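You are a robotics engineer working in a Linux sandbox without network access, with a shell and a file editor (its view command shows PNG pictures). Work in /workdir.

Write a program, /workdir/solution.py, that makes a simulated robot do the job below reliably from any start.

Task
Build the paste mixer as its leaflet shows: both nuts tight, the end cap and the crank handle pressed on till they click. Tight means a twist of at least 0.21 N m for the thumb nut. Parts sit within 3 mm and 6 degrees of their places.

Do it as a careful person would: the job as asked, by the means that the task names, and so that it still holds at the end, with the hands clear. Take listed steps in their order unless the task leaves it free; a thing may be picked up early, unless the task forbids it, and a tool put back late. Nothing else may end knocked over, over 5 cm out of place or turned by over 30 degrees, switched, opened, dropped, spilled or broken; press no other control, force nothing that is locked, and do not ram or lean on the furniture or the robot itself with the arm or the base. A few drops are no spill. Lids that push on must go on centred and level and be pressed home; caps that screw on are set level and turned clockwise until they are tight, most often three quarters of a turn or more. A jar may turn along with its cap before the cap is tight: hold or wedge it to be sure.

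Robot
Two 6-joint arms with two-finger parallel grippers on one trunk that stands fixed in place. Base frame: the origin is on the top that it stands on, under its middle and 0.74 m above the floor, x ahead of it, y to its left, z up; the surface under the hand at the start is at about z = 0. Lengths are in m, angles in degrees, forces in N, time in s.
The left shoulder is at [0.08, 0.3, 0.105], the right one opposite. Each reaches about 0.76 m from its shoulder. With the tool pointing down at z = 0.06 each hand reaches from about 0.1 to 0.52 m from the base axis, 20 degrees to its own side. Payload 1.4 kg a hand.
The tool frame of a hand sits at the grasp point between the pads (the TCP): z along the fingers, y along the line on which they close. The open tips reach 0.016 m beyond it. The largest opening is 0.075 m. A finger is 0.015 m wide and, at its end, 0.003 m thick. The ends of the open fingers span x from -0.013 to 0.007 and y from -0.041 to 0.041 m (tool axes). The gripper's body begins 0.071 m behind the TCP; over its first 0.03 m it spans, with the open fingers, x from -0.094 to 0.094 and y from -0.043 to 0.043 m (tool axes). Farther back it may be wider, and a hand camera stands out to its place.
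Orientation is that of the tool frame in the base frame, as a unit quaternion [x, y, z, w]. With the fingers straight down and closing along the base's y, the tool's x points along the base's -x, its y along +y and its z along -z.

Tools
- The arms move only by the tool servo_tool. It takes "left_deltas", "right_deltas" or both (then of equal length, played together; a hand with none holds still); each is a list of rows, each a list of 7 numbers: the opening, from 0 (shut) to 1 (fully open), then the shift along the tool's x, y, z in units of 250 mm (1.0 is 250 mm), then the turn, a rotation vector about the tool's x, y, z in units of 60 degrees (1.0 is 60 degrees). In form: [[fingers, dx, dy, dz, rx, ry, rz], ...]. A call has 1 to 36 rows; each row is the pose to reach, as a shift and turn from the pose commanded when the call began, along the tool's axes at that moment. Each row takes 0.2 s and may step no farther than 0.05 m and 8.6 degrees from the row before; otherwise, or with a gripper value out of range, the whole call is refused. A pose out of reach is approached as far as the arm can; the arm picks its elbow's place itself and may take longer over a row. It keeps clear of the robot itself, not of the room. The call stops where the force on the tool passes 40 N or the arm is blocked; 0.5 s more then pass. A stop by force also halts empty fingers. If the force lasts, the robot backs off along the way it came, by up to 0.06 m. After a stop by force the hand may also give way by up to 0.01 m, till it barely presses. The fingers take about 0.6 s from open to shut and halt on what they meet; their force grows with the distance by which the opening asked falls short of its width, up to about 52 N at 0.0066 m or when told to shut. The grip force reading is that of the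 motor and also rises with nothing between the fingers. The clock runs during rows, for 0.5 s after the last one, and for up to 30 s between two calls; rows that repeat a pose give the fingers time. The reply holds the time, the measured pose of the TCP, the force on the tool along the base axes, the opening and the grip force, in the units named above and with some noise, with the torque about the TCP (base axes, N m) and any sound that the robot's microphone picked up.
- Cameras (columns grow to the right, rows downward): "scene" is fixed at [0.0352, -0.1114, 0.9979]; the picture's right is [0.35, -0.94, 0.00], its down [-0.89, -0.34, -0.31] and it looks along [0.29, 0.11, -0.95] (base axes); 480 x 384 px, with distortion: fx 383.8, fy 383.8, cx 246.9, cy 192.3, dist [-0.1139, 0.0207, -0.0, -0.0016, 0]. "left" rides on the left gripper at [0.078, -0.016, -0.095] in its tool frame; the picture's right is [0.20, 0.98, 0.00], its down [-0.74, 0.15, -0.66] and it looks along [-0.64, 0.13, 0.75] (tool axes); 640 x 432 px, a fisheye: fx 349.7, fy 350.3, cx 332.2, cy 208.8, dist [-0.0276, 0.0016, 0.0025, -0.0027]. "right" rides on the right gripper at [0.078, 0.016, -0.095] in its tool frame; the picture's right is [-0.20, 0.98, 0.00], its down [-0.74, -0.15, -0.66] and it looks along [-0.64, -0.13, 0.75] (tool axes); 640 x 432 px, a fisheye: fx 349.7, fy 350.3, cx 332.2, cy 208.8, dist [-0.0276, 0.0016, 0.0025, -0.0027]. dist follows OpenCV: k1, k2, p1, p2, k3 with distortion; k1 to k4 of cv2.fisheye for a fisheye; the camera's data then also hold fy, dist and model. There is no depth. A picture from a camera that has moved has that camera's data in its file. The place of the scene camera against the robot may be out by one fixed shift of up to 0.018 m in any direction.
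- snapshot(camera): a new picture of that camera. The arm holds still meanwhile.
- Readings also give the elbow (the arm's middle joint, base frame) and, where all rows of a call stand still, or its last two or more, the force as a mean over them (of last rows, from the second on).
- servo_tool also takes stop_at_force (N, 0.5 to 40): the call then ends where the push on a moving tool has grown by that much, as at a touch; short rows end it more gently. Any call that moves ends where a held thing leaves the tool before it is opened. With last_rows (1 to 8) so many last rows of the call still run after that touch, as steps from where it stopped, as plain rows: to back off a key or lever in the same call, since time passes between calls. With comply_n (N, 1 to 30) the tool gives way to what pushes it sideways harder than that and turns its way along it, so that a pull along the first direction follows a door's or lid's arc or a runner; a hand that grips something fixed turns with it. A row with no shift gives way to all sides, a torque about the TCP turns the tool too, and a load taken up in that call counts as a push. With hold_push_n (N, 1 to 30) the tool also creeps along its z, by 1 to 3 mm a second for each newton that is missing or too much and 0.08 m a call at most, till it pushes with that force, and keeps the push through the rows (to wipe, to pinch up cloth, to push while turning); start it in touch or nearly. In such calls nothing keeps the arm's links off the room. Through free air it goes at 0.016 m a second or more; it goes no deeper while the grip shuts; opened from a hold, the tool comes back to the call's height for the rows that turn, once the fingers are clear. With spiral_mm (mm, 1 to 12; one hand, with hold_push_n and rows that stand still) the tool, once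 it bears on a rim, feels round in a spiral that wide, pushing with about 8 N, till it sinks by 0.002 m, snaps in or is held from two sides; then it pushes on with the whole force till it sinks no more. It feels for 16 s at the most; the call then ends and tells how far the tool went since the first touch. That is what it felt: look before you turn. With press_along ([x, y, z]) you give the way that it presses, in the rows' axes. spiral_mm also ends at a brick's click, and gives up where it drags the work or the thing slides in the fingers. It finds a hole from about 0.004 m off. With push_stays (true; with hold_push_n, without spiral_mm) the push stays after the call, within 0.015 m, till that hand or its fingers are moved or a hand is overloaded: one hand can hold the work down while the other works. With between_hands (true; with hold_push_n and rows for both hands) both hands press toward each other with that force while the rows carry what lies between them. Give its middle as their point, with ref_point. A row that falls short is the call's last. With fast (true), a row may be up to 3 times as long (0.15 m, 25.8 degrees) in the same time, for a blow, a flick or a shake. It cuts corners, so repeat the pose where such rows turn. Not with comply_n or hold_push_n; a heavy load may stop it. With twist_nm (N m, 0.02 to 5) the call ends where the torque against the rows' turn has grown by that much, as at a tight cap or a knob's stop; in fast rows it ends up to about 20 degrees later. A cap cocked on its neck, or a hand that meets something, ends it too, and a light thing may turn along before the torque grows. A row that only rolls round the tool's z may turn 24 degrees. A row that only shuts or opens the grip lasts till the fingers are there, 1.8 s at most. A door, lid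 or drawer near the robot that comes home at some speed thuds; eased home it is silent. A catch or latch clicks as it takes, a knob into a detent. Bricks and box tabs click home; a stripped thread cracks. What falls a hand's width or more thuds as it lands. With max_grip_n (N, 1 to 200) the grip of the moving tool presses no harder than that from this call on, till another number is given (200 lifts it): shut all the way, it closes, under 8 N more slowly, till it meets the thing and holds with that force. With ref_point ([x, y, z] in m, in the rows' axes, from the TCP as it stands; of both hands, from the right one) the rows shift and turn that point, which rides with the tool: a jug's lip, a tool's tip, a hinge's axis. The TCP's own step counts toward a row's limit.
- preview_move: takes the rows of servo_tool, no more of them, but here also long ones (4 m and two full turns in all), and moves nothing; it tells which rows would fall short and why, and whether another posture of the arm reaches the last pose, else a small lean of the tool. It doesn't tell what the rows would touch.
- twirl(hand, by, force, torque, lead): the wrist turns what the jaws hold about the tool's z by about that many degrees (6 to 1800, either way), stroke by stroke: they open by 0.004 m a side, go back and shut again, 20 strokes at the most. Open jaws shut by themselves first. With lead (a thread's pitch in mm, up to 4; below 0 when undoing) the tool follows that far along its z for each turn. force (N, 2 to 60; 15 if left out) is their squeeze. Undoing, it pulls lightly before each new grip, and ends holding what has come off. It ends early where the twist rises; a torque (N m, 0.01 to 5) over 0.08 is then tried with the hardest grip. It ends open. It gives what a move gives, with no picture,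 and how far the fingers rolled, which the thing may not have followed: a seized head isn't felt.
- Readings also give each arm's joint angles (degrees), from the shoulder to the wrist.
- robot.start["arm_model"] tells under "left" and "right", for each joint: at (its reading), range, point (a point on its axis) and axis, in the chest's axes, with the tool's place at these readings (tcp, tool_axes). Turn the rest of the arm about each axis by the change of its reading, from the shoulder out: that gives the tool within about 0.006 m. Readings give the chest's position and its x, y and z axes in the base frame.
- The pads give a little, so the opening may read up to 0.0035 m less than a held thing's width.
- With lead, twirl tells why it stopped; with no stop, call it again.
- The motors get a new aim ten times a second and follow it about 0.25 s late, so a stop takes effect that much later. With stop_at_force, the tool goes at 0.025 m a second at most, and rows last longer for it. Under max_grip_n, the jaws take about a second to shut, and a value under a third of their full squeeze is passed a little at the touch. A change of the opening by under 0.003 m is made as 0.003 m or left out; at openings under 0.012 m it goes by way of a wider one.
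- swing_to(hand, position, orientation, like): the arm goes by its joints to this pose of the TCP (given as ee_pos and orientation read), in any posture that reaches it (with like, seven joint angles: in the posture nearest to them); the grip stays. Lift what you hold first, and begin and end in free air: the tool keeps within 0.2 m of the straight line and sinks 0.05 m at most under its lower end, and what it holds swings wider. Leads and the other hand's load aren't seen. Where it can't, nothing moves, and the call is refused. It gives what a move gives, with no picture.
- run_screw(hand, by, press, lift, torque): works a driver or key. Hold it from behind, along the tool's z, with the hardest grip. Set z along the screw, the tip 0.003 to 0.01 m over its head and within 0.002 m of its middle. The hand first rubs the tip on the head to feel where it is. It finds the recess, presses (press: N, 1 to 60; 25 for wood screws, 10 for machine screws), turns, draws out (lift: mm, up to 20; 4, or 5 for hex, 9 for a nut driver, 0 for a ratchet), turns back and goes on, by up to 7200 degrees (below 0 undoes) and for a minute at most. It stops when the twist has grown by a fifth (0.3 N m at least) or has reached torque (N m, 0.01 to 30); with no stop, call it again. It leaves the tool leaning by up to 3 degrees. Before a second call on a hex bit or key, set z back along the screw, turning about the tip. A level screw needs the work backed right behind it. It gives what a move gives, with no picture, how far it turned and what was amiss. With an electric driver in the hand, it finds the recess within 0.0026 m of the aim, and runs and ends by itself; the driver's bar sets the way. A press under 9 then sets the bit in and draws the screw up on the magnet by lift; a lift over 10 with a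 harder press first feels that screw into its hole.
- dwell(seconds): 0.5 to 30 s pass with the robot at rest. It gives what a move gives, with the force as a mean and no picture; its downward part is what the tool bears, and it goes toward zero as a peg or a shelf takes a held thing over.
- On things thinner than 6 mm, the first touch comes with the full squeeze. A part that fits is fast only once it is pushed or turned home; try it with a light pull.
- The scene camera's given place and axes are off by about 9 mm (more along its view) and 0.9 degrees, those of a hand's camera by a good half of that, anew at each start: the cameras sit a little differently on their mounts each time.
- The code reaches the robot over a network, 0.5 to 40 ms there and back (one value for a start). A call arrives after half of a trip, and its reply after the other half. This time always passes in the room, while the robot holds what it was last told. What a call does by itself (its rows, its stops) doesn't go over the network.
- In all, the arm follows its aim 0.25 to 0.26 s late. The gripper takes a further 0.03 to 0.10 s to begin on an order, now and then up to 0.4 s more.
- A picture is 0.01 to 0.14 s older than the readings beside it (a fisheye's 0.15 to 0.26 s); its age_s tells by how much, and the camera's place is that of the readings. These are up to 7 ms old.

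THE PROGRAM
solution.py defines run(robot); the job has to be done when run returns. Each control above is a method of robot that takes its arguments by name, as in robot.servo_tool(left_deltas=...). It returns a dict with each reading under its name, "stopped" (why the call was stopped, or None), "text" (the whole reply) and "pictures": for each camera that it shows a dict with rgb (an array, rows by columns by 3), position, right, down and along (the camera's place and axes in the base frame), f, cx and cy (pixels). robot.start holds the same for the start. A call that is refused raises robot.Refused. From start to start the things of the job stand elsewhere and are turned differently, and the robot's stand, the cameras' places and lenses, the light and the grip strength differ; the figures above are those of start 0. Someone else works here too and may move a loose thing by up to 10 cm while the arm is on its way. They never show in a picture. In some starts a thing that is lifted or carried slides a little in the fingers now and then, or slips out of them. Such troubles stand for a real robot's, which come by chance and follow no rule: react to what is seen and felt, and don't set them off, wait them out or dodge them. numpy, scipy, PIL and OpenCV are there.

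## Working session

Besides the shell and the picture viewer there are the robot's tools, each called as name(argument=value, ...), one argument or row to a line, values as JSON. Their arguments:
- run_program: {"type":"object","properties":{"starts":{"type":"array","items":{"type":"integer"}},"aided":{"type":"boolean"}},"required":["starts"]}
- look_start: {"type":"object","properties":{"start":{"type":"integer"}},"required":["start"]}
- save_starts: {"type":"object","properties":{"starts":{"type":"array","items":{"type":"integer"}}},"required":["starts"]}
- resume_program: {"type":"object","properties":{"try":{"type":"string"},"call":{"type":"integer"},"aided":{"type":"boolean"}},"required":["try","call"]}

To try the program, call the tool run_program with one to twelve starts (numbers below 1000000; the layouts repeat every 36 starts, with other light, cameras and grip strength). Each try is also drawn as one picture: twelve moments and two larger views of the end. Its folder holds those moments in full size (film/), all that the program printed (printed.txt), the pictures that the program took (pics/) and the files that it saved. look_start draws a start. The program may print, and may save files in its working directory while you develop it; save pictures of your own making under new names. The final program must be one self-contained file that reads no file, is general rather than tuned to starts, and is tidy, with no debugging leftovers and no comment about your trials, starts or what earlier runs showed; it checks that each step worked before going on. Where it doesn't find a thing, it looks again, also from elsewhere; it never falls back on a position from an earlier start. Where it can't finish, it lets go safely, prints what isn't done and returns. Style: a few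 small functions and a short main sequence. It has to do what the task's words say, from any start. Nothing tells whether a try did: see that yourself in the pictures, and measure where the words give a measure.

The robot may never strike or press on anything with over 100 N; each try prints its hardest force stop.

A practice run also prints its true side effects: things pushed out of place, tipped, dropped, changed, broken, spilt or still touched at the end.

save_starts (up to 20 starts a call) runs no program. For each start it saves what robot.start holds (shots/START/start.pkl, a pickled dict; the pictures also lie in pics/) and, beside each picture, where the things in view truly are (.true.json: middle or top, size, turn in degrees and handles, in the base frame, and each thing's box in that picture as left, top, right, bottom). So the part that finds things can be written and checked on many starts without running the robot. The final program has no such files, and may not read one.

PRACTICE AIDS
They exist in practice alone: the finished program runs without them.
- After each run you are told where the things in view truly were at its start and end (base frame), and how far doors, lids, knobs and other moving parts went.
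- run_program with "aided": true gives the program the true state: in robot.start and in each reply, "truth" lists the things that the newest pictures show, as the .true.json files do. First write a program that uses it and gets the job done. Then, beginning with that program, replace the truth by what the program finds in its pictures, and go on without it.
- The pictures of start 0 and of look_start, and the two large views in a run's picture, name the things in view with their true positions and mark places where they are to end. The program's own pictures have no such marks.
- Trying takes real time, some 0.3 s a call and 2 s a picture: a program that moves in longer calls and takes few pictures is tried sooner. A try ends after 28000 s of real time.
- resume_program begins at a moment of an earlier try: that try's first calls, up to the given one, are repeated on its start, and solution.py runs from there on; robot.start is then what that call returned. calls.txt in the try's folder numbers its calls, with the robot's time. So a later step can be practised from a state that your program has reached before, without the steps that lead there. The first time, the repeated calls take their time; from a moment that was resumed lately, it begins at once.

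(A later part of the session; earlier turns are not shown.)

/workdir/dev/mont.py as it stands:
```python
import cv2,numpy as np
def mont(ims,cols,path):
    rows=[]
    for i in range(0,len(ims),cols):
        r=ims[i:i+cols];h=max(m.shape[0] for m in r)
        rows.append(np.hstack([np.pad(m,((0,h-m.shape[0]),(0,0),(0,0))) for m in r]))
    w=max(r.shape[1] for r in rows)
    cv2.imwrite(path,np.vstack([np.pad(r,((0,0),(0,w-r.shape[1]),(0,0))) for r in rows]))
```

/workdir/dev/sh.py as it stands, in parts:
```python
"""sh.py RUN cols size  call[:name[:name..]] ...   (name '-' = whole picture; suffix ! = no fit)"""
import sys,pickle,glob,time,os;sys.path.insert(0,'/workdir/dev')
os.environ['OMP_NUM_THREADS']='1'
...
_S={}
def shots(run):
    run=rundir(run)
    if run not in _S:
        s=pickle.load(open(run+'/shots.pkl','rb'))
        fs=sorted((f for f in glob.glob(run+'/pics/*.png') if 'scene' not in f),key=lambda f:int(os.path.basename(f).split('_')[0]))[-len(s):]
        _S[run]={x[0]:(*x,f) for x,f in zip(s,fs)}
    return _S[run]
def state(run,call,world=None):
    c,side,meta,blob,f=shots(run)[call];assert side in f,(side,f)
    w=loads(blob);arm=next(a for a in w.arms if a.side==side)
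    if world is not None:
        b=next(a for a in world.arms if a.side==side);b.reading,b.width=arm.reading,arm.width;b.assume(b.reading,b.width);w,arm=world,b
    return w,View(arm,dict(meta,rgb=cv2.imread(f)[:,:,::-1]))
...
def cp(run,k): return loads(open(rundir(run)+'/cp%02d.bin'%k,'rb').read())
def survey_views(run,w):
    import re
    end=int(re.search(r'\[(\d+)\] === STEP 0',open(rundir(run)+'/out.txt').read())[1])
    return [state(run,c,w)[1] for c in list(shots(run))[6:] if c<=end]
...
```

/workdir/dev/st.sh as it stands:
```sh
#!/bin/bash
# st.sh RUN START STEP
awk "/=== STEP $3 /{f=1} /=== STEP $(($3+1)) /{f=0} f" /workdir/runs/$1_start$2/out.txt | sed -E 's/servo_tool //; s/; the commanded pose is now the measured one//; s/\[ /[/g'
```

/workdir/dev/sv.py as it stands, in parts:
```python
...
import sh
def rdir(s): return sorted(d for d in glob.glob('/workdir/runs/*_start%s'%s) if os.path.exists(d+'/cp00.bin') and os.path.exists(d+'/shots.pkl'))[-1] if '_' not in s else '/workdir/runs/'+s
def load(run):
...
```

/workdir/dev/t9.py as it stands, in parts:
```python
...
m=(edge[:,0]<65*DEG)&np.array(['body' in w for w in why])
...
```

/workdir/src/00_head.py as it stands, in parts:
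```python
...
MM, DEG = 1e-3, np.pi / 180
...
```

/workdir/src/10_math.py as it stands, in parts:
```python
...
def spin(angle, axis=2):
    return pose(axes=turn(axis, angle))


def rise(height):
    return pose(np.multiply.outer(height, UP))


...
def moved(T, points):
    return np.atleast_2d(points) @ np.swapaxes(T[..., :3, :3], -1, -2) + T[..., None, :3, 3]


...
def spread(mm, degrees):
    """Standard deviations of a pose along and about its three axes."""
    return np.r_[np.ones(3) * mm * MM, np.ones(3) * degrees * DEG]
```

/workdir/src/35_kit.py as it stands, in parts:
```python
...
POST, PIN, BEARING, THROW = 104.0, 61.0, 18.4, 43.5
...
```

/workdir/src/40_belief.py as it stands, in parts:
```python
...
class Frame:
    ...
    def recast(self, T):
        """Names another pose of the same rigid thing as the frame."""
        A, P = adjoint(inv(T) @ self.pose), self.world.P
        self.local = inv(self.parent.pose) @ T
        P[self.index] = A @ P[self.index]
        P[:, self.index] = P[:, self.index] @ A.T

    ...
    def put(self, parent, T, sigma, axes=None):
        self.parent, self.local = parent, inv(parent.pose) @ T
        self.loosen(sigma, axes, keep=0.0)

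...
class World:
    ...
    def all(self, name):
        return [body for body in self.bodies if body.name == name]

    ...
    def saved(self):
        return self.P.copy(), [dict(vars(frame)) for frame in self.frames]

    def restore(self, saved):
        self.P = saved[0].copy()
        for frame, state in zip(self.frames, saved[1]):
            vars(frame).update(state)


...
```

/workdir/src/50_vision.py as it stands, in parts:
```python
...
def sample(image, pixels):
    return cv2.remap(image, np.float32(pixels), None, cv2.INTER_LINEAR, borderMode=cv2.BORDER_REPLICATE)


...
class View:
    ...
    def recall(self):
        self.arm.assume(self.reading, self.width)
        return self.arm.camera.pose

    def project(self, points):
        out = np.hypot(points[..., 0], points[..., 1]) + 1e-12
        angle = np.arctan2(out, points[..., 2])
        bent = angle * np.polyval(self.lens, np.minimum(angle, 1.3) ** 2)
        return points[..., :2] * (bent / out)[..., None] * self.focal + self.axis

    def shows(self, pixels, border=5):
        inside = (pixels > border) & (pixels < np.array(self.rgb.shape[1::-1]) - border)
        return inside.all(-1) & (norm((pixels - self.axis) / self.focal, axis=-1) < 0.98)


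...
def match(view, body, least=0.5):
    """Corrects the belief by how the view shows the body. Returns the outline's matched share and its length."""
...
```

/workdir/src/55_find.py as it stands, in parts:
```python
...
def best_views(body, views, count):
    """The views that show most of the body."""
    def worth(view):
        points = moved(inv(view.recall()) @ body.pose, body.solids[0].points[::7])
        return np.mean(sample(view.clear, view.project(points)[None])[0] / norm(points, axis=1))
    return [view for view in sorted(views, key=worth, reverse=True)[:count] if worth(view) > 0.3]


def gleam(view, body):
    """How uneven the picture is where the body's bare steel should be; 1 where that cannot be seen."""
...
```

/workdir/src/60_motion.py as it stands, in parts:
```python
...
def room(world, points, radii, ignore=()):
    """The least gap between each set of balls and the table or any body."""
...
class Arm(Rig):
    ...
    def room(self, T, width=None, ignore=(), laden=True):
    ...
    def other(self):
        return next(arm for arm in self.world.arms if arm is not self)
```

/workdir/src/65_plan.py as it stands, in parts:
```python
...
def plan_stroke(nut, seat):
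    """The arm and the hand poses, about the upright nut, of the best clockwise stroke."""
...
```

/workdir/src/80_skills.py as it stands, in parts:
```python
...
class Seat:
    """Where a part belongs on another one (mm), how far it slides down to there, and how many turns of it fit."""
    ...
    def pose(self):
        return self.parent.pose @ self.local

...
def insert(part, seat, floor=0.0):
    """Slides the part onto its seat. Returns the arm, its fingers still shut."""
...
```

View /workdir/view/m.png

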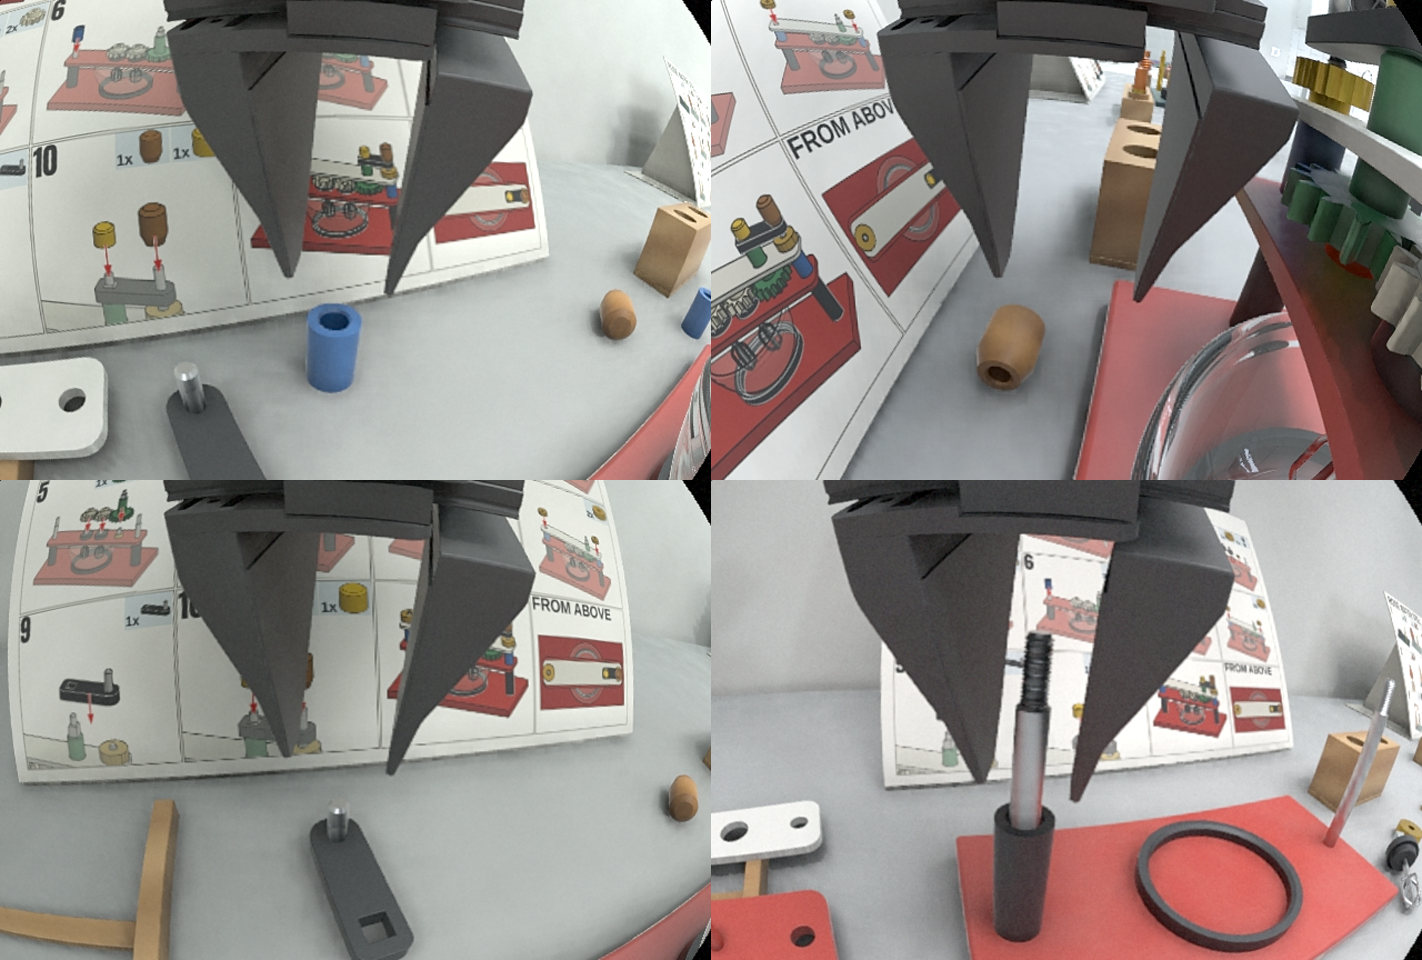

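```bash
cd /workdir && cat > dev/label.py <<'E'
import sys,re;sys.path.insert(0,'/workdir/dev')
from sh import *
import sh
sh.note=lambda *a:None
ims=[]
runs=sorted(d for d in glob.glob('/workdir/runs/04[358]_*') if os.path.exists(d+'/cp00.bin'))
for run in runs:
    w=cp(run,0);V=survey_views(run,w);b=w.all('base')[0];s=int(run.split('start')[1])
    X,Z=np.meshgrid(np.arange(-110,110,1.),np.arange(22,-2,-1.));P=moved(b.pose,np.dstack([X,0*X-64,Z]).reshape(-1,3)*MM).reshape(*X.shape,3)
    def worth(v):
        px=v.project(moved(inv(v.recall()),P));e=moved(inv(b.pose),v.recall()[:3,3])[0]
        return sample(v.clear,px)[12,60:160].mean()**3*norm(px[6,110]-px[18,110])*(e[1]<-.064)
    col=[]
    for v in sorted(V,key=worth)[::-1][:3]:
        sv=w.saved();match(v,b);px=v.project(moved(inv(v.recall())@b.pose,np.dstack([X,0*X-64,Z])*MM));w.restore(sv)
        im=np.ascontiguousarray(np.uint8(255*np.clip(sample(v.rgb,px)/200,0,1)**.7)[:,:,::-1]);cv2.putText(im,'%d %.0f'%(s%36,worth(v)),(0,9),0,.35,(0,255,255),1);col.append(im)
    ims.append(np.pad(np.vstack(col),((0,8),(0,8),(0,0))));sh._S.clear()
mont(ims,6,'view/m.png')
E
python3 dev/label.py
```

```text
(no output)
```

View /workdir/view/m.png

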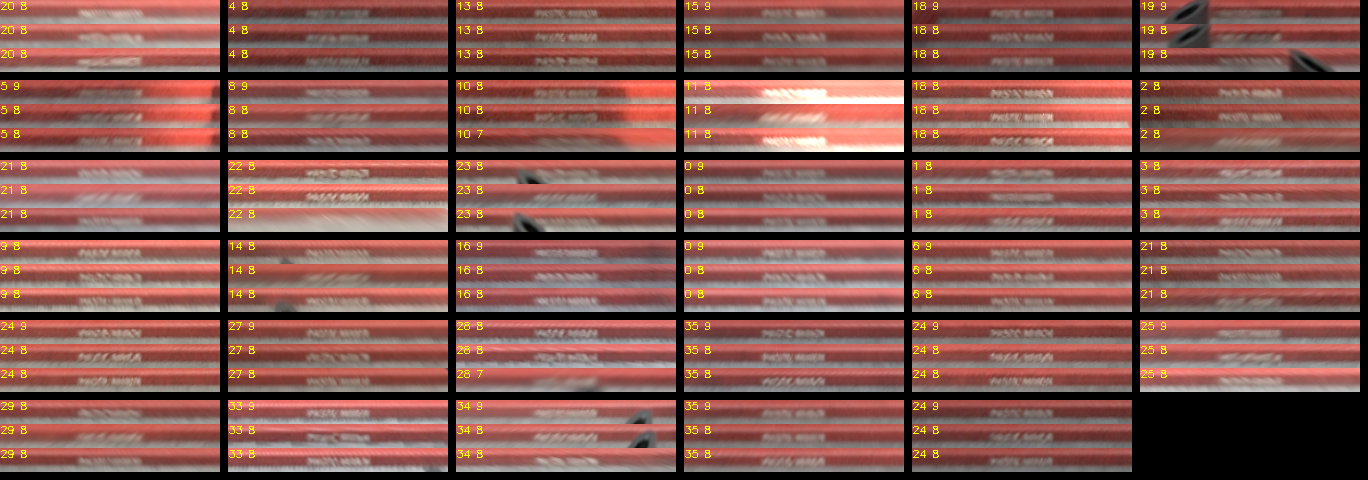

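```bash
cd /workdir && cat > dev/deckg.py <<'E'
import sys,re;sys.path.insert(0,'/workdir/dev')
from sh import *
import sh
sh.note=lambda *a:None
runs=sorted(d for d in glob.glob('/workdir/runs/04[0-8]_*')+glob.glob('/workdir/runs/03[4-9]_*') if os.path.exists(d+'/cp00.bin') and os.path.exists(d+'/shots.pkl'))
R=[]
for run in runs:
    try: w=cp(run,0);V=survey_views(run,w)
    except Exception as e: continue
    d=w.all('deck')[0];B=best_views(d,V,4)
    a=[gleam(v,d) for v in B];d.recast(d.pose@spin(np.pi));b=[gleam(v,d) for v in B]
    R.append((min(a)/max(min(b),1e-3),run[-12:],np.round(a,3),np.round(b,3)));sh._S.clear()
np.set_printoptions(precision=3)
print(len(R))
for r in sorted(R,key=lambda r:r[0])[:12]:print('%.1f'%r[0],*r[1:])
print(sorted(min(r[3]) for r in R)[-10:],sorted(min(r[2]) for r in R)[:10])
E
python3 dev/deckg.py; dev/st.sh 048 60 14 | grep -v "heard', ''" | cut -c1-190 | head -48
```

```text
[883] === STEP 14 nut t 949 real 1306 cpu 76
[883] plan nut left cost 3.4 2 tilt 12 aside 0
[887] seen 0.66
[890] seen 0.64
[896] gripped nut width 28.6 off [-0.4 -0. -0.5] | err [-0.1 -2.2 -0.1] tilt 0/0
[899] held 0.82 [0.6 0.3 -0.4 0.1 -0.2 0. ] w 28.6 mixer 1.00 | err [-0.5 -2.1 0.3] tilt 0/0
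[903] held 0.72 [0.3 -0.1 -0.2 0.1 -0.4 0. ] w 28.6 mixer 0.69 | err [1.3 -0.7 0.3] tilt 1/0
[907] held 0.78 [0.2 -0. -0.2 0.1 -0.2 0. ] w 28.6 mixer 0.84 | err [-0.1 -0.5 -0.3] tilt 1/0
[908] lined up [-0.1 0.5 21.4]
[911] sunk [-0.7 0.4 7. ] twist 0 [2.9, -2.3, 6.6] | err [-0.3 0.3 0. ] tilt 0/0
[915] FITTED nut 0.78 [-0. 0.2 7.6 -0.1 -0.3 -0.5] | err [0. -0.3 0.6] tilt 0/0
[915] stroke left cost 3.3 tilt 5 degrees 200
[951] !! stopped in row 9 (left hand): the held thing left the tool
[959] !! stopped in row 7 (left hand): the held thing left the tool
[959] BOWL [-1. 0.] -146.0 [365. 423.] -94.0 0
[961] BOWL [-1. 1.] -146.0 [365. 422.] -94.0 0
[962] BOWL [-4. -1.] -125.0 [326. 432.] -72.0 0
[962] drags [0.08, 0.06, 0.07, 0.06, 0.08, 0.05, 0.06, 0.08, 0.11, 0.01, 0.21, 0.01, 0.04, 0.29] [0.7 0.4 0.2] | err [0.8 0.1 0.2] tilt 1/0
[964] tighten 0.34 [-3.8 3. 1.6] [-136.0]
[965] tighten 0.44 [-3.7 3.1 2.3] [-137.0]
[969] drift [1.1 0.7 -0.2 -1.1 1.4 -0. ]
[970] after [0.1 0.2 0.2 -0.1 0.4 0. ]
[978] jolt nut 0.05 -> 0.80
[978] jolt nut 0.80 -> 0.80
[978] FITTED nut 0.78 [-6.5 -13.8 0. 0.6 0.1 -0.4] | err [-14.4 -5. 0. ] tilt 1/0
[978] SETBACK the nut is not quite home
[978] stroke left cost 3.3 tilt 5 degrees 200
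[983] !! stopped in row 4 (left hand): the held thing left the tool
[985] !! stopped in row 5 (left hand): the held thing left the tool
[987] !! stopped in row 6 (left hand): the held thing left the tool
[1005] BOWL [-4. 0.] -124.0 [326. 431.] -72.0 0
[1028] drags [0.03, 0.02, -0.03, 0.06, 0.03, 0.04, 0.05, 0.03, 0.04, 0.05, 0.05, 0.03, 0.02, 0.03, 0.04, 0.02, 0.05] [-6.4 -13.8 0.4] | err [-14.3 -5.1 0.4] tilt 0/0
[1030] tighten 0.04 [1.6 -0.5 0.8] [-137.0]
[1031] tighten 0.01 [1.3 -0.6 0.3] [-137.0]
[1032] tighten 0.05 [1.1 -0.6 0.4] [-137.0]
[1033] tighten 0.05 [1.2 -0.9 0.5] [-137.0]
[1034] tighten 0.03 [1.2 -0.6 0.8] [-137.0]
[1035] tighten 0.03 [1.3 -0.4 0.8] [-137.0]
[1036] tighten 0.01 [1.2 -0.5 0.6] [-137.0]
[1037] tighten 0.06 [1. -0.5 0.8] [-137.0]
[1038] tighten 0.03 [1.3 -0.5 0.8] [-137.0]
[1039] tighten 0.05 [1.2 -0.5 0.6] [-137.0]
[1041] tighten 0.02 [1.3 -0.5 0.4] [-137.0]
[1042] tighten 0.07 [1.1 -0.7 0.4] [-137.0]
[1043] tighten 0.06 [1.2 -0.4 0.9] [-137.0]
[1044] tighten 0.02 [1.3 -0.5 0.7] [-137.0]
[1045] tighten -0.01 [1.2 -0.6 0.7] [-137.0]
[1046] tighten 0.03 [1.1 -0.8 0.7] [-137.0]Traceback (most recent call last):
  File "/workdir/dev/deckg.py", line 12, in <module>
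    R.append((min(a)/max(min(b),1e-3),run[-12:],np.round(a,3),np.round(b,3)));sh._S.clear()
              ~~~^^^
ValueError: min() iterable argument is empty
```

```bash
cd /workdir && grep -n "STEP 1[345]" runs/048_start60/out.txt; for s in 96 28 27 65 69; do echo == $s; grep -B4 "SETBACK.*was not where" runs/048_start$s/out.txt | cut -c1-130; done; for s in 96 28; do grep -m1 "locate bowl" runs/048_start$s/out.txt; done;  for s in 65 69; do grep -m1 "locate drive" runs/048_start$s/out.txt; done
```

```text
242:[795] === STEP 13 nut t 816 real 1053 cpu 72
259:[883] === STEP 14 nut t 949 real 1306 cpu 76
== 96
[221] === STEP 2 bowl t 265 real 404 cpu 43
[221] plan bowl left cost 0.4 2 tilt 17 aside 0
[226] seen 0.03
[236] locate bowl 0.94 (array([118.4, 576.1, -0. ]), False)
[236] SETBACK the bowl was not where it had been seen
== 28
[238] === STEP 2 bowl t 286 real 420 cpu 44
[238] plan bowl left cost 0.5 2 tilt 16 aside 0
[243] seen 0.05
[253] locate bowl 0.79 (array([237.1, 391.8, -0. ]), False)
[253] SETBACK the bowl was not where it had been seen
--
[588] === STEP 9 small gear t 627 real 757 cpu 62
[588] plan small gear right cost 2.2 2 tilt 40 aside 0
[593] seen 0.00
[603] locate small gear 0.98 (array([ 541.6, -133.2, -0. ]), False)
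[603] SETBACK the small gear was not where it had been seen
== 27
[654] === STEP 11 short sleeve t 684 real 855 cpu 65
[654] plan short sleeve right cost 1.4 2 tilt 22 aside 0
[660] seen 0.00
[670] locate short sleeve 0.97 (array([321.9, -43.9, -0. ]), False)
[670] SETBACK the short sleeve was not where it had been seen
--
[968] === STEP 16 cap t 1092 real 1558 cpu 79
[968] plan cap right cost 1.7 2 tilt 26 aside 0
[973] seen 0.00
[983] locate cap 0.99 (array([ 519.1, -137.2, -0. ]), False)
[983] SETBACK the cap was not where it had been seen
== 65
[476] === STEP 7 drive gear t 528 real 681 cpu 59
[476] plan drive gear right cost 0.3 2 tilt 17 aside 0
[480] seen 0.00
[490] locate drive gear 0.92 (array([ 257.9, -251.8, 0. ]), False)
[490] SETBACK the drive gear was not where it had been seen
== 69
[551] === STEP 7 drive gear t 620 real 870 cpu 57
[551] plan drive gear left cost 0.5 2 tilt 26 aside 0
[556] seen 0.00
[567] locate drive gear 0.87 (array([ 235.1, -230.1, -0. ]), False)
[567] SETBACK the drive gear was not where it had been seen
[127] locate bowl 1.15 (array([150.9, 640.1, 0. ]), False)
[127] locate bowl 1.0 (array([267.4, 352. , -0. ]), False)
[127] locate drive gear 0.96 (array([ 336.5, -292.5, -0. ]), False)
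[127] locate drive gear 0.9 (array([ 291.6, -172.6, 0. ]), False)
```

```bash
cd /workdir && sed -i 's/    a=\[gleam/    if not B: continue\n    a=[gleam/' dev/deckg.py && (python3 dev/deckg.py > /tmp/deckg.txt &) ; cat > dev/strokes.py <<'E'
import sys,re;sys.path.insert(0,'/workdir/dev')
from sh import *
import sh
sh.note=lambda *a:None
seen={}
for d in sorted(glob.glob('/workdir/runs/04[358]_*')):
    if os.path.exists(d+'/cp14.bin'): seen[int(d.split('start')[1])%36]=d
seen[99]='/workdir/runs/048_start60'
for s,run in sorted(seen.items()):
    w=cp(run,14);b=w.all('base')[0];seat=Seat(b,POST,113,18);nut=[n for n in w.all('nut') if not n.fitted][0]
    nut.put(b,seat.pose@rise(.007),spread(1,1))
    arm,held=plan_stroke(nut,seat)
    g=arm.room(seat.pose@held,44*MM,[nut,arm.other.hand,*arm.other.fingers,*w.framework,*w.all('short sleeve')],False)/MM
    print(s,arm.side,'tilt %.0f deg %d'%(np.arccos(-held[0,2,2])/DEG,20*len(held)-20),np.round(g).astype(int))
E
python3 dev/strokes.py; sleep 100; cat /tmp/deckg.txt
```

```text
0 left tilt 20 deg 120 [ 6  5  3 11 20 20 20]
1 right tilt 25 deg 140 [20 20 15  8  6  7  3  4]
2 left tilt 10 deg 140 [ 5  6  6 12 20 20 20 20]
3 right tilt 20 deg 120 [20 16  6  4  6  4  2]
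4 right tilt 15 deg 140 [20  8  1  5  7  4  9 18]
5 right tilt 15 deg 140 [20 14  3  4  6  5  6 13]
6 left tilt 20 deg 120 [ 6  5  3 11 20 20 20]
8 right tilt 25 deg 120 [20 20 14  7  5  6  2]
9 left tilt 15 deg 120 [ 6  5  6 13 20 20 20]
10 right tilt 20 deg 140 [16  6  4  6  5  3 10 20]
11 right tilt 15 deg 140 [ 8 19 19  8  1  4  6  3]
13 left tilt 15 deg 140 [ 1  5  6  3  9 18 20 20]
14 right tilt 20 deg 120 [20 20 11  4  5  6  2]
15 left tilt 25 deg 120 [ 6  5  0  7 18 20 18]
16 right tilt 15 deg 140 [14 20 14  3  3  6  5  6]
18 left tilt 15 deg 160 [15  4  4  6  6  6 13 20 20]
19 right tilt 15 deg 160 [13 20 15  4  3  6  5  5 12]
20 left tilt 20 deg 120 [ 5  2  6 15 20 20 15]
21 right tilt 15 deg 140 [ 7 19 20  9  1  5  6  3]
22 right tilt 15 deg 120 [14  3  4  6  5  6 14]
23 right tilt 20 deg 120 [20 20 12  4  5  6  3]
24 left tilt 5 deg 200 [ 9 20  9 -2  2  6  6 11 18 20 20]
25 right tilt 15 deg 140 [19 20  9  1  5  6  4  9]
27 left tilt 20 deg 120 [ 6  5  3 11 20 20 20]
28 left tilt 25 deg 120 [ 5  6  2  3 13 20 20]
29 right tilt 20 deg 140 [17 20 17  7  5  7  6  3]
33 left tilt 25 deg 100 [ 6  5  0  7 18 20]
34 right tilt 15 deg 140 [20 20  9  1  5  7  4  9]
35 right tilt 15 deg 140 [19  7  0  4  5  3  8 17]
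99 left tilt 5 deg 200 [15 16  3 -2  4  6  7 14 20 20 20]
56
0.0 038_start118 [0.027 0.017 0.011 0.064] [1. 1. 1. 1.]
0.1 /048_start60 [0.007 0.014 0.016 0.021] [0.279 0.136 0.251 0.141]
0.1 /048_start24 [0.015 0.021 0.029 0.024] [0.197 0.18  0.194 0.159]
0.1 /048_start96 [0.021 0.028 0.022 0.025] [0.237 0.186 0.233 0.17 ]
5.4 038_start122 [0.402 0.273 0.161 0.264] [0.03  0.03  0.034 0.052]
6.1 038_start124 [0.109 0.139 0.221 0.364] [0.021 0.019 0.027 0.018]
6.5 043_start198 [0.315 0.151 0.223 0.198] [0.023 1.    0.027 0.04 ]
7.1 037_start108 [0.322 0.333 0.145 0.107] [0.015 0.02  1.    0.024]
7.2 043_start226 [0.222 0.387 0.169 0.216] [0.024 0.024 0.047 0.032]
7.9 038_start119 [0.187 0.185 0.137 0.199] [0.024 0.031 0.03  0.017]
8.2 037_start112 [0.13  0.219 1.    0.2  ] [0.016 0.027 0.025 0.018]
8.2 043_start234 [0.311 0.201 0.167 0.149] [0.018 1.    0.025 0.027]
[0.018, 0.019, 0.023, 0.024, 0.024, 0.03, 0.136, 0.159, 0.17, 1.0] [0.007, 0.011, 0.015, 0.021, 0.09, 0.093, 0.094, 0.107, 0.109, 0.109]
```

```bash
cd /workdir && dev/st.sh 048 24 5 | grep -v "heard', ''" | cut -c1-170 | head -44; echo; dev/st.sh 048 60 3 | grep -v "heard', ''" | cut -c1-170 | head -20
```

```text
[400] === STEP 5 beater t 434 real 573 cpu 48
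[400] plan beater left cost 5.0 2 tilt 58 aside 0
[404] seen 0.95
[407] seen 0.94
[412] gripped beater width 7.1 off [-0.2 -0.2 -1. ] | err [0.6 -1. -0.7] tilt 83/83 dyaw 2
[415] held 0.93 [0. 0.3 -0.5 -0. -0.1 0. ] w 7.0 mixer 0.82 | err [-0.6 -1.8 -0.4] tilt 83/83 dyaw 4
[419] held 0.16 [-0. -0. -0. 0. -0. -0.] w 6.8 mixer 0.94 | err [11.5 -18. 3.2] tilt 1/33 dyaw -1
[419] SETBACK the beater sits badly in the fingers
[435] locate beater 0.92 (array([221.1, 411.3, 7.8]), True)
[444] locate beater 0.72 (array([217.9, 409.9, 7.6]), True)
[444] plan beater left cost 2.7 2 tilt 44 aside 0
[448] seen 0.85
[451] seen 0.88
[457] gripped beater width 7.0 off [1. 0.7 -0.1] | err [-2.1 -0.1 -0.4] tilt 83/83 dyaw 0
[460] held 0.89 [0.4 0.3 0.2 -0.5 1.2 0.6] w 7.0 mixer 0.98 | err [0. -0.9 0.4] tilt 84/83 dyaw 1
[461] !! stopped in row 9 (left hand): the held thing left the tool
[461] SETBACK stopped in row 9 (left hand): the held thing left the tool
[462] drift [0.2 0.2 0.9 -0. 0.1 0.2]
[463] after [0.2 0.2 0.9 -0. 0.1 0.2]
[471] locate beater 0.29 (array([76.9, 366.2, 8. ]), True)
[480] locate beater 0.2 (array([500.2, 104.4, 7.9]), True)
[489] locate beater 0.44 (array([182.4, 507.1, 7.9]), True)
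[593] locate beater 0.3 (array([312. , 267.4, 8.1]), True)
[593] SETBACK the beater is nowhere to be seen
[602] locate beater 0.23 (array([88.3, 225.5, 8. ]), True)
[611] locate beater 0.0 (array([88.3, 225.5, 8. ]), True)
[620] locate beater 0.25 (array([165.5, 486.9, 7.9]), True)
[724] locate beater 0.33 (array([273.6, 158.6, 8. ]), True)
[724] SETBACK the beater is nowhere to be seen
[733] locate beater 0.21 (array([161.1, 129.8, 8. ]), True)
[742] locate beater 0.0 (array([161.1, 129.8, 8. ]), True)
[751] locate beater 0.31 (array([182.2, 506.6, 7.9]), True)
[856] locate beater 0.35 (array([307.7, 269.8, 8.1]), True)
[856] SETBACK the beater is nowhere to be seen
[865] locate beater 0.18 (array([305.1, 270. , 8. ]), True)
[874] locate beater 0.0 (array([305.1, 270. , 8. ]), True)
[884] locate beater 0.43 (array([168.9, 493.9, 7.9]), True)
[988] locate beater 0.29 (array([66.2, 470.1, 7.9]), True)
[988] SETBACK the beater is nowhere to be seen
[997] locate beater 0.53 (array([268.4, 510.6, 8. ]), True)
[1006] locate beater 0.0 (array([268.4, 510.6, 8. ]), True)
[1015] locate beater 0.36 (array([181.1, 506.6, 7.9]), True)
[1119] locate beater 0.42 (array([305.4, 270.7, 8.1]), True)
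[1119] SETBACK the beater is nowhere to be seen

[309] === STEP 3 deck t 345 real 485 cpu 45
[309] plan deck left cost 5.9 stop 8 tilt 15 aside -0
[313] seen 0.99
[316] seen 0.98
[323] gripped deck width 53.7 off [-0.1 1.2 0.5] | err [-0.3 3.6 2.8] tilt 10/10 dyaw -1
[326] held 0.99 [-0.4 0.4 -0.1 0.1 -0.5 -0.2] w 53.7 mixer 1.00 | err [0.3 2.7 3.2] tilt 10/10 dyaw -0
[336] plan deck left cost 2.2 2 tilt 1 aside 0
[340] seen 0.93
[343] seen 0.95
[348] gripped deck width 53.7 off [-0.8 0.6 -1.8] | err [-1.8 1.4 1.7] tilt 0/0 dyaw -1
[349] !! stopped in row 3 (left hand): the held thing left the tool
[351] SETBACK the deck is not in the fingers
[352] drift [0.9 -0.6 3.6 -0.5 0.2 -0.2]
[353] after [0.2 0.3 2.2 -0.5 0.2 -0.2]
[361] locate deck 0.97 (array([144.9, 532.5, 3.8]), False)
[370] locate deck 0.95 (array([145. , 532.3, 3.1]), False)
[370] plan deck left cost 1.8 2 tilt 7 aside 0
[374] seen 0.96
[377] seen 0.96
[383] gripped deck width 53.7 off [0.4 0.2 -0.8] | err [-1.5 0.5 2.4] tilt 0/0 dyaw -0
```

```bash
cd /workdir && cat dev/ff.py; python3 - <<'E'
import sys;sys.path.insert(0,'/workdir/dev')
from sh import *
run='runs/048_start24';cs=[c for c in shots(run) if 463<c<=593]
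w,_=state(run,593);V=[state(run,c,w)[1] for c in cs];P=np.array([.284,.468,.013]);ims=[]
for v,c in sorted(zip(V,cs),key=lambda a:norm(a[0].recall()[:3,3]-P)):
    u=v.project(moved(inv(v.recall()),P))[0]
    if v.shows(u) and v.clear[int(u[1]),int(u[0])]:
        h=int(.09/norm(v.recall()[:3,3]-P)*350);im=cv2.getRectSubPix(np.uint8(255*np.clip(v.rgb/200,0,1)**.7),(2*h,2*h),tuple(map(float,u)))[::-1,::-1,::-1];im=cv2.resize(im,(260,260));cv2.putText(im,str(c),(3,14),0,.5,(0,0,255),1);ims.append(im)
mont(ims[:10],5,'view/m.png')
E
```

```text
"""ff.py RUN start:call ... : redo a look_for that ended at this call, draw the result"""
import sys;sys.path.insert(0,'/workdir/dev')
from sh import *
import re
ims=[]
for a in sys.argv[2:]:
    s,c=a.split(':');r='/workdir/runs/%s_start%s'%(sys.argv[1],s);c=int(c)
    m=re.search(r'\[%d\] locate ([a-z ]+) [\d.]+ \(array\(\[(.*)\]\), (\w+)'%c,open(r+'/out.txt').read());p=np.array(eval(m[2]))*MM
    cs=[k for k in shots(r) if k<=c][-3:];w,_=state(r,cs[-1]);views=[state(r,k,w)[1] for k in cs]
    part=[b for b in w.all(m[1]) if b.handled and not b.fitted][0]
    locate(part,views,p)
    part.known=True
    for v in views: ims.append(draw(v,part,200));print(a,Outline(v,part).length,norm(v.recall()[:3,3]-part.centre))
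mont(ims,6,'/workdir/view/m.png')Traceback (most recent call last):
  File "<stdin>", line 4, in <module>
  File "/workdir/dev/sh.py", line 18, in state
    c,side,meta,blob,f=shots(run)[call];assert side in f,(side,f)
                       ~~~~~~~~~~^^^^^^
KeyError: 593
```

View /workdir/view/m.png

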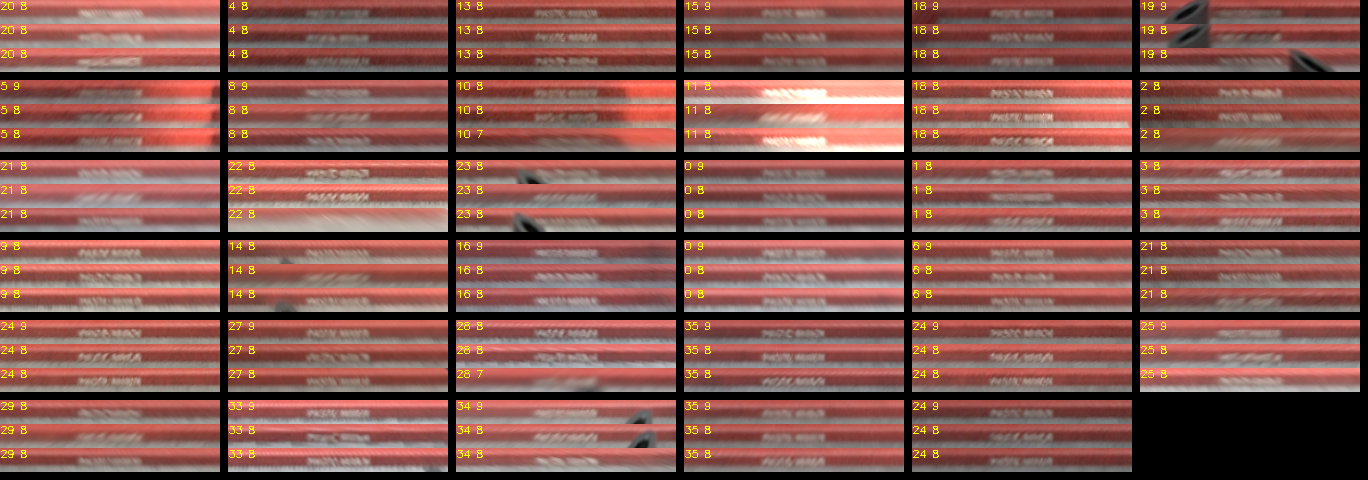

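```bash
cd /workdir && wc -l src/*.py && cat src/00_head.py src/10_math.py src/20_kin.py src/30_shapes.py
```

```text
   18 src/00_head.py
   58 src/10_math.py
   63 src/20_kin.py
  110 src/30_shapes.py
   75 src/35_kit.py
  190 src/40_belief.py
  193 src/50_vision.py
  206 src/55_find.py
  215 src/60_motion.py
  197 src/65_plan.py
  192 src/70_look.py
  424 src/80_skills.py
  105 src/90_main.py
 2046 total
"""Builds the paste mixer as its leaflet shows.

The hand cameras match outlines of the parts to their pictures. One Kalman filter keeps the poses of all parts
and the errors of both arms. Each part is found, gripped, lined up by sight, eased home by feel and checked.
"""
import cv2
import numpy as np
from numpy.linalg import inv, norm
from scipy.ndimage import gaussian_filter1d
from scipy.spatial.transform import Rotation

MM, DEG = 1e-3, np.pi / 180
UP = np.array([0.0, 0.0, 1.0])
RANDOM = np.random.default_rng(0)


class Setback(Exception):
    """A step did not work out and has to be tried afresh."""
# ---------------------------------------------------------------- poses

def turn(axis, angle):
    """Rotation matrices about the x, y or z axis (0, 1, 2)."""
    out = np.zeros(np.shape(angle) + (3, 3))
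    i, j = (axis + 1) % 3, (axis + 2) % 3
    out[..., axis, axis] = 1
    out[..., i, i] = out[..., j, j] = np.cos(angle)
    out[..., j, i], out[..., i, j] = np.sin(angle), -np.sin(angle)
    return out


def pose(place=(0, 0, 0), axes=np.eye(3)):
    out = np.zeros(np.broadcast_shapes(np.shape(place)[:-1], axes.shape[:-2]) + (4, 4))
    out[..., :3, :3], out[..., :3, 3], out[..., 3, 3] = axes, place, 1
    return out


def spin(angle, axis=2):
    return pose(axes=turn(axis, angle))


def rise(height):
    return pose(np.multiply.outer(height, UP))


def from_twist(twist):
    return pose(twist[..., :3], Rotation.from_rotvec(twist[..., 3:]).as_matrix())


def to_twist(T):
    return np.concatenate([T[..., :3, 3], Rotation.from_matrix(T[..., :3, :3]).as_rotvec()], -1)


def adjoint(T):
    R = T[:3, :3]
    return np.block([[R, np.cross(T[:3, 3], R.T).T], [0 * R, R]])


def moved(T, points):
    return np.atleast_2d(points) @ np.swapaxes(T[..., :3, :3], -1, -2) + T[..., None, :3, 3]


def unit(v):
    return v / (norm(v, axis=-1, keepdims=True) + 1e-12)


def heading(v):
    return np.arctan2(v[..., 1], v[..., 0])


def wrapped(angle, period):
    return (angle + period / 2) % period - period / 2


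def spread(mm, degrees):
    """Standard deviations of a pose along and about its three axes."""
    return np.r_[np.ones(3) * mm * MM, np.ones(3) * degrees * DEG]
# ---------------------------------------------------------------- arm kinematics, from the arm's first joint

HIP, UPPER, FORE, NECK, CROOK = 0.02, 0.264, 0.25224, 0.074, 13.76 * DEG
HAND, PAD = np.array([[44, 0, 166.3], [2, 0, 11]]) * MM
STIFFNESS = np.array([100, 100, 100, 10, 10, 10])
LOW, HIGH = np.radians([[-135, -80, 25, -88, -88, -118], [135, 115, 172, 88, 88, 118]])
MOUNT = {"left": from_twist(np.array([0.0787, -0.0167, -0.0953, -0.5992, -0.488, 1.3038])),
         "right": from_twist(np.array([0.078, 0.0162, -0.0955, -0.5147, -0.6326, 1.69]))}


def chain(q):
    """A point on each joint's axis, each axis, and the tool pose."""
    yaw = turn(2, q[..., 0])
    lean = np.cumsum(q[..., 1:4], -1) - [0, CROOK, 0]
    points = [0 * yaw[..., 0], HIP * yaw[..., 0]]
    for k, length in enumerate((UPPER, FORE, NECK)):
        link = yaw @ turn(1, lean[..., k])
        points.append(points[-1] + length * link[..., 2])
    tool = link @ turn(0, q[..., 4]) @ turn(2, q[..., 5])
    axes = [yaw[..., 2]] + 3 * [yaw[..., 1]] + [link[..., 0], tool[..., 2]]
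    return np.stack(points + points[-1:], -2), np.stack(axes, -2), pose(points[-1] + tool @ HAND, tool)


def forward(q):
    return chain(q)[2]


def inverse(T):
    wrist = T[..., :3, 3] - T[..., :3, :3] @ HAND
    R = turn(2, -heading(wrist)) @ T[..., :3, :3]
    lean = np.arctan2(R[..., 0, 2], R[..., 2, 2]) % (2 * np.pi)
    out = norm(wrist[..., :2], axis=-1) - HIP - NECK * np.sin(lean)
    up = wrist[..., 2] - NECK * np.cos(lean)
    bend = np.arccos(np.clip((out**2 + up**2 - UPPER**2 - FORE**2) / (2 * UPPER * FORE), -1, 1))
    shoulder = np.arctan2(out, up) - np.arctan2(FORE * np.sin(bend), UPPER + FORE * np.cos(bend))
    return np.stack([heading(wrist), shoulder, bend + CROOK, lean - shoulder - bend - CROOK,
                     -np.arcsin(np.clip(R[..., 1, 2], -1, 1)), np.arctan2(R[..., 1, 0], R[..., 1, 1])], -1)


def levers(q):
    """The lever with which the hand's weight bends each joint."""
    points, axes, tool = chain(q)
    weight = points[..., -1:, :] + 0.05 * tool[..., None, :3, 2]
    return np.cross(weight - points, axes)[..., 2]


def lead_for(q, force):
    """By how much the soft joints have to be led for the pads to exert a force."""
    points, axes, tool = chain(q)
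    return np.cross(axes, moved(tool, PAD) - points) @ force / STIFFNESS


def fold(q):
    """The gap between the hand and its own upper arm and shoulder; it errs on the safe side."""
    points, _, tool = chain(q)
    balls = np.array([[86, 0, -103, 35], [-6, 0, -84, 50], [-78, 0, -84, 45], [0, 0, 0, 25]]) * MM
    hand, upper = moved(tool, balls[:, :3]) - points[..., 1:2, :], unit(points[..., 2:3, :] - points[..., 1:2, :])
    beside = hand - upper * np.clip(np.sum(hand * upper, -1, keepdims=True), 0, UPPER)
    return (np.minimum(norm(beside, axis=-1) - 38 * MM, norm(hand, axis=-1) - 80 * MM) - balls[:, 3]).min(-1)


def slack(q):
    return np.minimum(q - LOW, HIGH - q).min(-1)
# ---------------------------------------------------------------- shapes, in mm

GREY, BLACK, SHADE, GLOSS = (110, 110, 110), (38, 38, 40), (70, 70, 66), None
WHITE, PAPER, IVORY, WOOD = (165, 165, 160), (145, 145, 140), (160, 155, 135), (135, 90, 50)
RED, GREEN, BLUE = (145, 45, 42), (50, 100, 62), (35, 70, 125)
BRASS, BRONZE, YELLOW = (155, 122, 45), (112, 66, 22), (170, 140, 28)


def rounded(length, width, radius, x=0.0):
    """Outline of a rectangle with round corners."""
    count = int(np.clip(3 + 0.6 * radius, 3, 16))
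    angle = (np.arange(4 * count) + 0.5) / count * np.pi / 2
    ray = np.c_[np.cos(angle), np.sin(angle)]
    return [x, 0] + np.sign(ray) * [length / 2 - radius, width / 2 - radius] + radius * ray


def disc(diameter, x=0.0):
    return rounded(diameter, diameter, diameter / 2, x)


def box(length, width, x=0.0):
    return np.array([[1, 1], [-1, 1], [-1, -1], [1, -1]]) * [length / 2, width / 2] + [x, 0]


def cog(teeth, tooth):
    flank = np.array(tooth) + [1.5 * teeth, 0]
    tooth = np.vstack([flank * [1, -1], flank[::-1]])
    return np.vstack([tooth @ turn(2, -2 * np.pi * k / teeth)[:2, :2] for k in range(teeth)])


class Solid:
    """An outline with holes, swept through the heights z, where it may be scaled and shifted."""

    def __init__(self, paint, z, *loops, scale=1.0, shift=0.0):
        self.paint, self.z = paint, np.array(z) * MM
        self.args = (paint, z, *loops), dict(scale=scale, shift=shift)  #DEV
        self.scale, self.shift = (np.ones((2, len(z))) * scale).T, (np.ones((2, len(z))) * shift).T * MM
        loops = [loop[::-1 if k else 1] * MM for k, loop in enumerate(loops)]
        self.corner, self.cell = loops[0].min(0) - 2 * MM, max(0.25 * MM, np.ptp(loops[0], axis=0).max() / 700)
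        self.mask = np.zeros(((np.ptp(loops[0], axis=0) + 4 * MM) / self.cell).astype(int)[::-1], np.uint8)
        cv2.fillPoly(self.mask, [np.int32(np.round((loop - self.corner) / self.cell)) for loop in loops], 1)
        outer, inner = (cv2.distanceTransform(m, cv2.DIST_L2, 5) for m in (1 - self.mask, self.mask))
        self.field = (outer - inner) * self.cell
        skins = [np.dstack([loop * self.scale[:, None] + self.shift[:, None], np.outer(self.z, np.ones(len(loop)))])
                 for loop in loops]
        self.low, self.high = skins[0].min((0, 1)), skins[0].max((0, 1))
        edges = np.vstack([self.edges_of(skin) for skin in skins])
        step = np.clip(norm(self.high - self.low) / 30, 1.5 * MM, 3.5 * MM)
        counts = np.maximum(1, np.round(norm(edges[:, 1], axis=1) / step)).astype(int)
        edges = np.repeat(edges, counts, 0)
        self.points = edges[:, 0] + edges[:, 1] * np.concatenate([(np.arange(n) + 0.5) / n for n in counts])[:, None]
        self.tangents, self.faces = edges[:, 1] / np.repeat(counts, counts)[:, None], edges[:, 2:]

    @staticmethod
    def edges_of(skin):
        """Each edge of a swept loop: its start, its run and the normals of the two faces that meet there."""
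        around, upward = np.roll(skin, -1, 1) - skin, np.diff(skin, axis=0)
        wall = unit(np.cross(around[:-1], upward))
        faces = np.vstack([0 * wall[:1] - UP, wall, 0 * wall[:1] + UP])
        rings = np.stack([skin, around, faces[:-1], faces[1:]], 2)
        ribs = np.stack([skin[:-1], upward, wall, np.roll(wall, 1, 1)], 2)
        return np.vstack([rings, ribs]).reshape(-1, 4, 3)

    def outline(self, eye):
        """Points, tangents and outward normals of the silhouette."""
        sight = eye - self.points
        on = np.einsum("nij,nj->ni", self.faces, sight).prod(1) < 0
        normals = unit(np.cross(self.tangents[on], sight[on]))
        normals *= np.sign(np.sum(normals * self.faces[on].sum(1), 1, keepdims=True))
        return self.points[on], self.tangents[on], normals

    def gap(self, points):
        """Rough distance to the surface, negative inside."""
        z = points[..., 2]
        scale, shift = (np.stack([np.interp(z, self.z, v) for v in a.T], -1) for a in (self.scale, self.shift))
        cell = ((points[..., :2] - shift) / scale - self.corner) / self.cell
        near = np.clip(cell, 0, np.array(self.field.shape[::-1]) - 1)
        index = np.round(near).astype(int)
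        flat = self.field[index[..., 1], index[..., 0]] * scale.min(-1) + norm((cell - near) * scale, axis=-1) * self.cell
        tall = np.maximum(self.z[0] - z, z - self.z[-1])
        return np.where((flat > 0) & (tall > 0), np.hypot(flat, tall), np.maximum(flat, tall))

    def hit(self, eye, points):
        """Where the rays from the eye through the points first meet the solid; 1 is at the point."""
        rays = points - eye + 1e-12
        a, b = (self.low - eye) / rays, (self.high - eye) / rays
        enter, leave = np.maximum(np.minimum(a, b).max(1), 0), np.maximum(a, b).min(1)
        out, meets = np.full(len(points), np.inf), enter < leave
        if meets.any():
            along = np.linspace(enter[meets] + 1e-5, leave[meets] - 1e-5, 14, axis=1)
            out[meets] = np.where(self.gap(eye + along[..., None] * rays[meets, None]) < 0, along, np.inf).min(1)
        return out


class Glass(Solid):
    """A glass rim shows as a dark band where its wall is seen edge-on, and not at all elsewhere."""

    def outline(self, eye):
        points, tangents, normals = super().outline(eye)
        out, sight = unit(points * [1, 1, 0]), eye - points
        slope = np.sum(sight * out, 1) / sight[:, 2]
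        on = np.abs(slope - 0.05) < 0.5
        return (points + 5 * MM * np.maximum(slope, 0)[:, None] * out)[on], tangents[on], normals[on]


def lathe(paint, z, diameters, x=0.0, bore=0.0):
    """A round solid; the bore is a share of the diameter."""
    most = max(diameters)
    loops = [disc(most)] + ([disc(most * bore)] if bore else [])
    return Solid(paint, z, *loops, scale=np.array(diameters) / most, shift=[[x], [0]])
```

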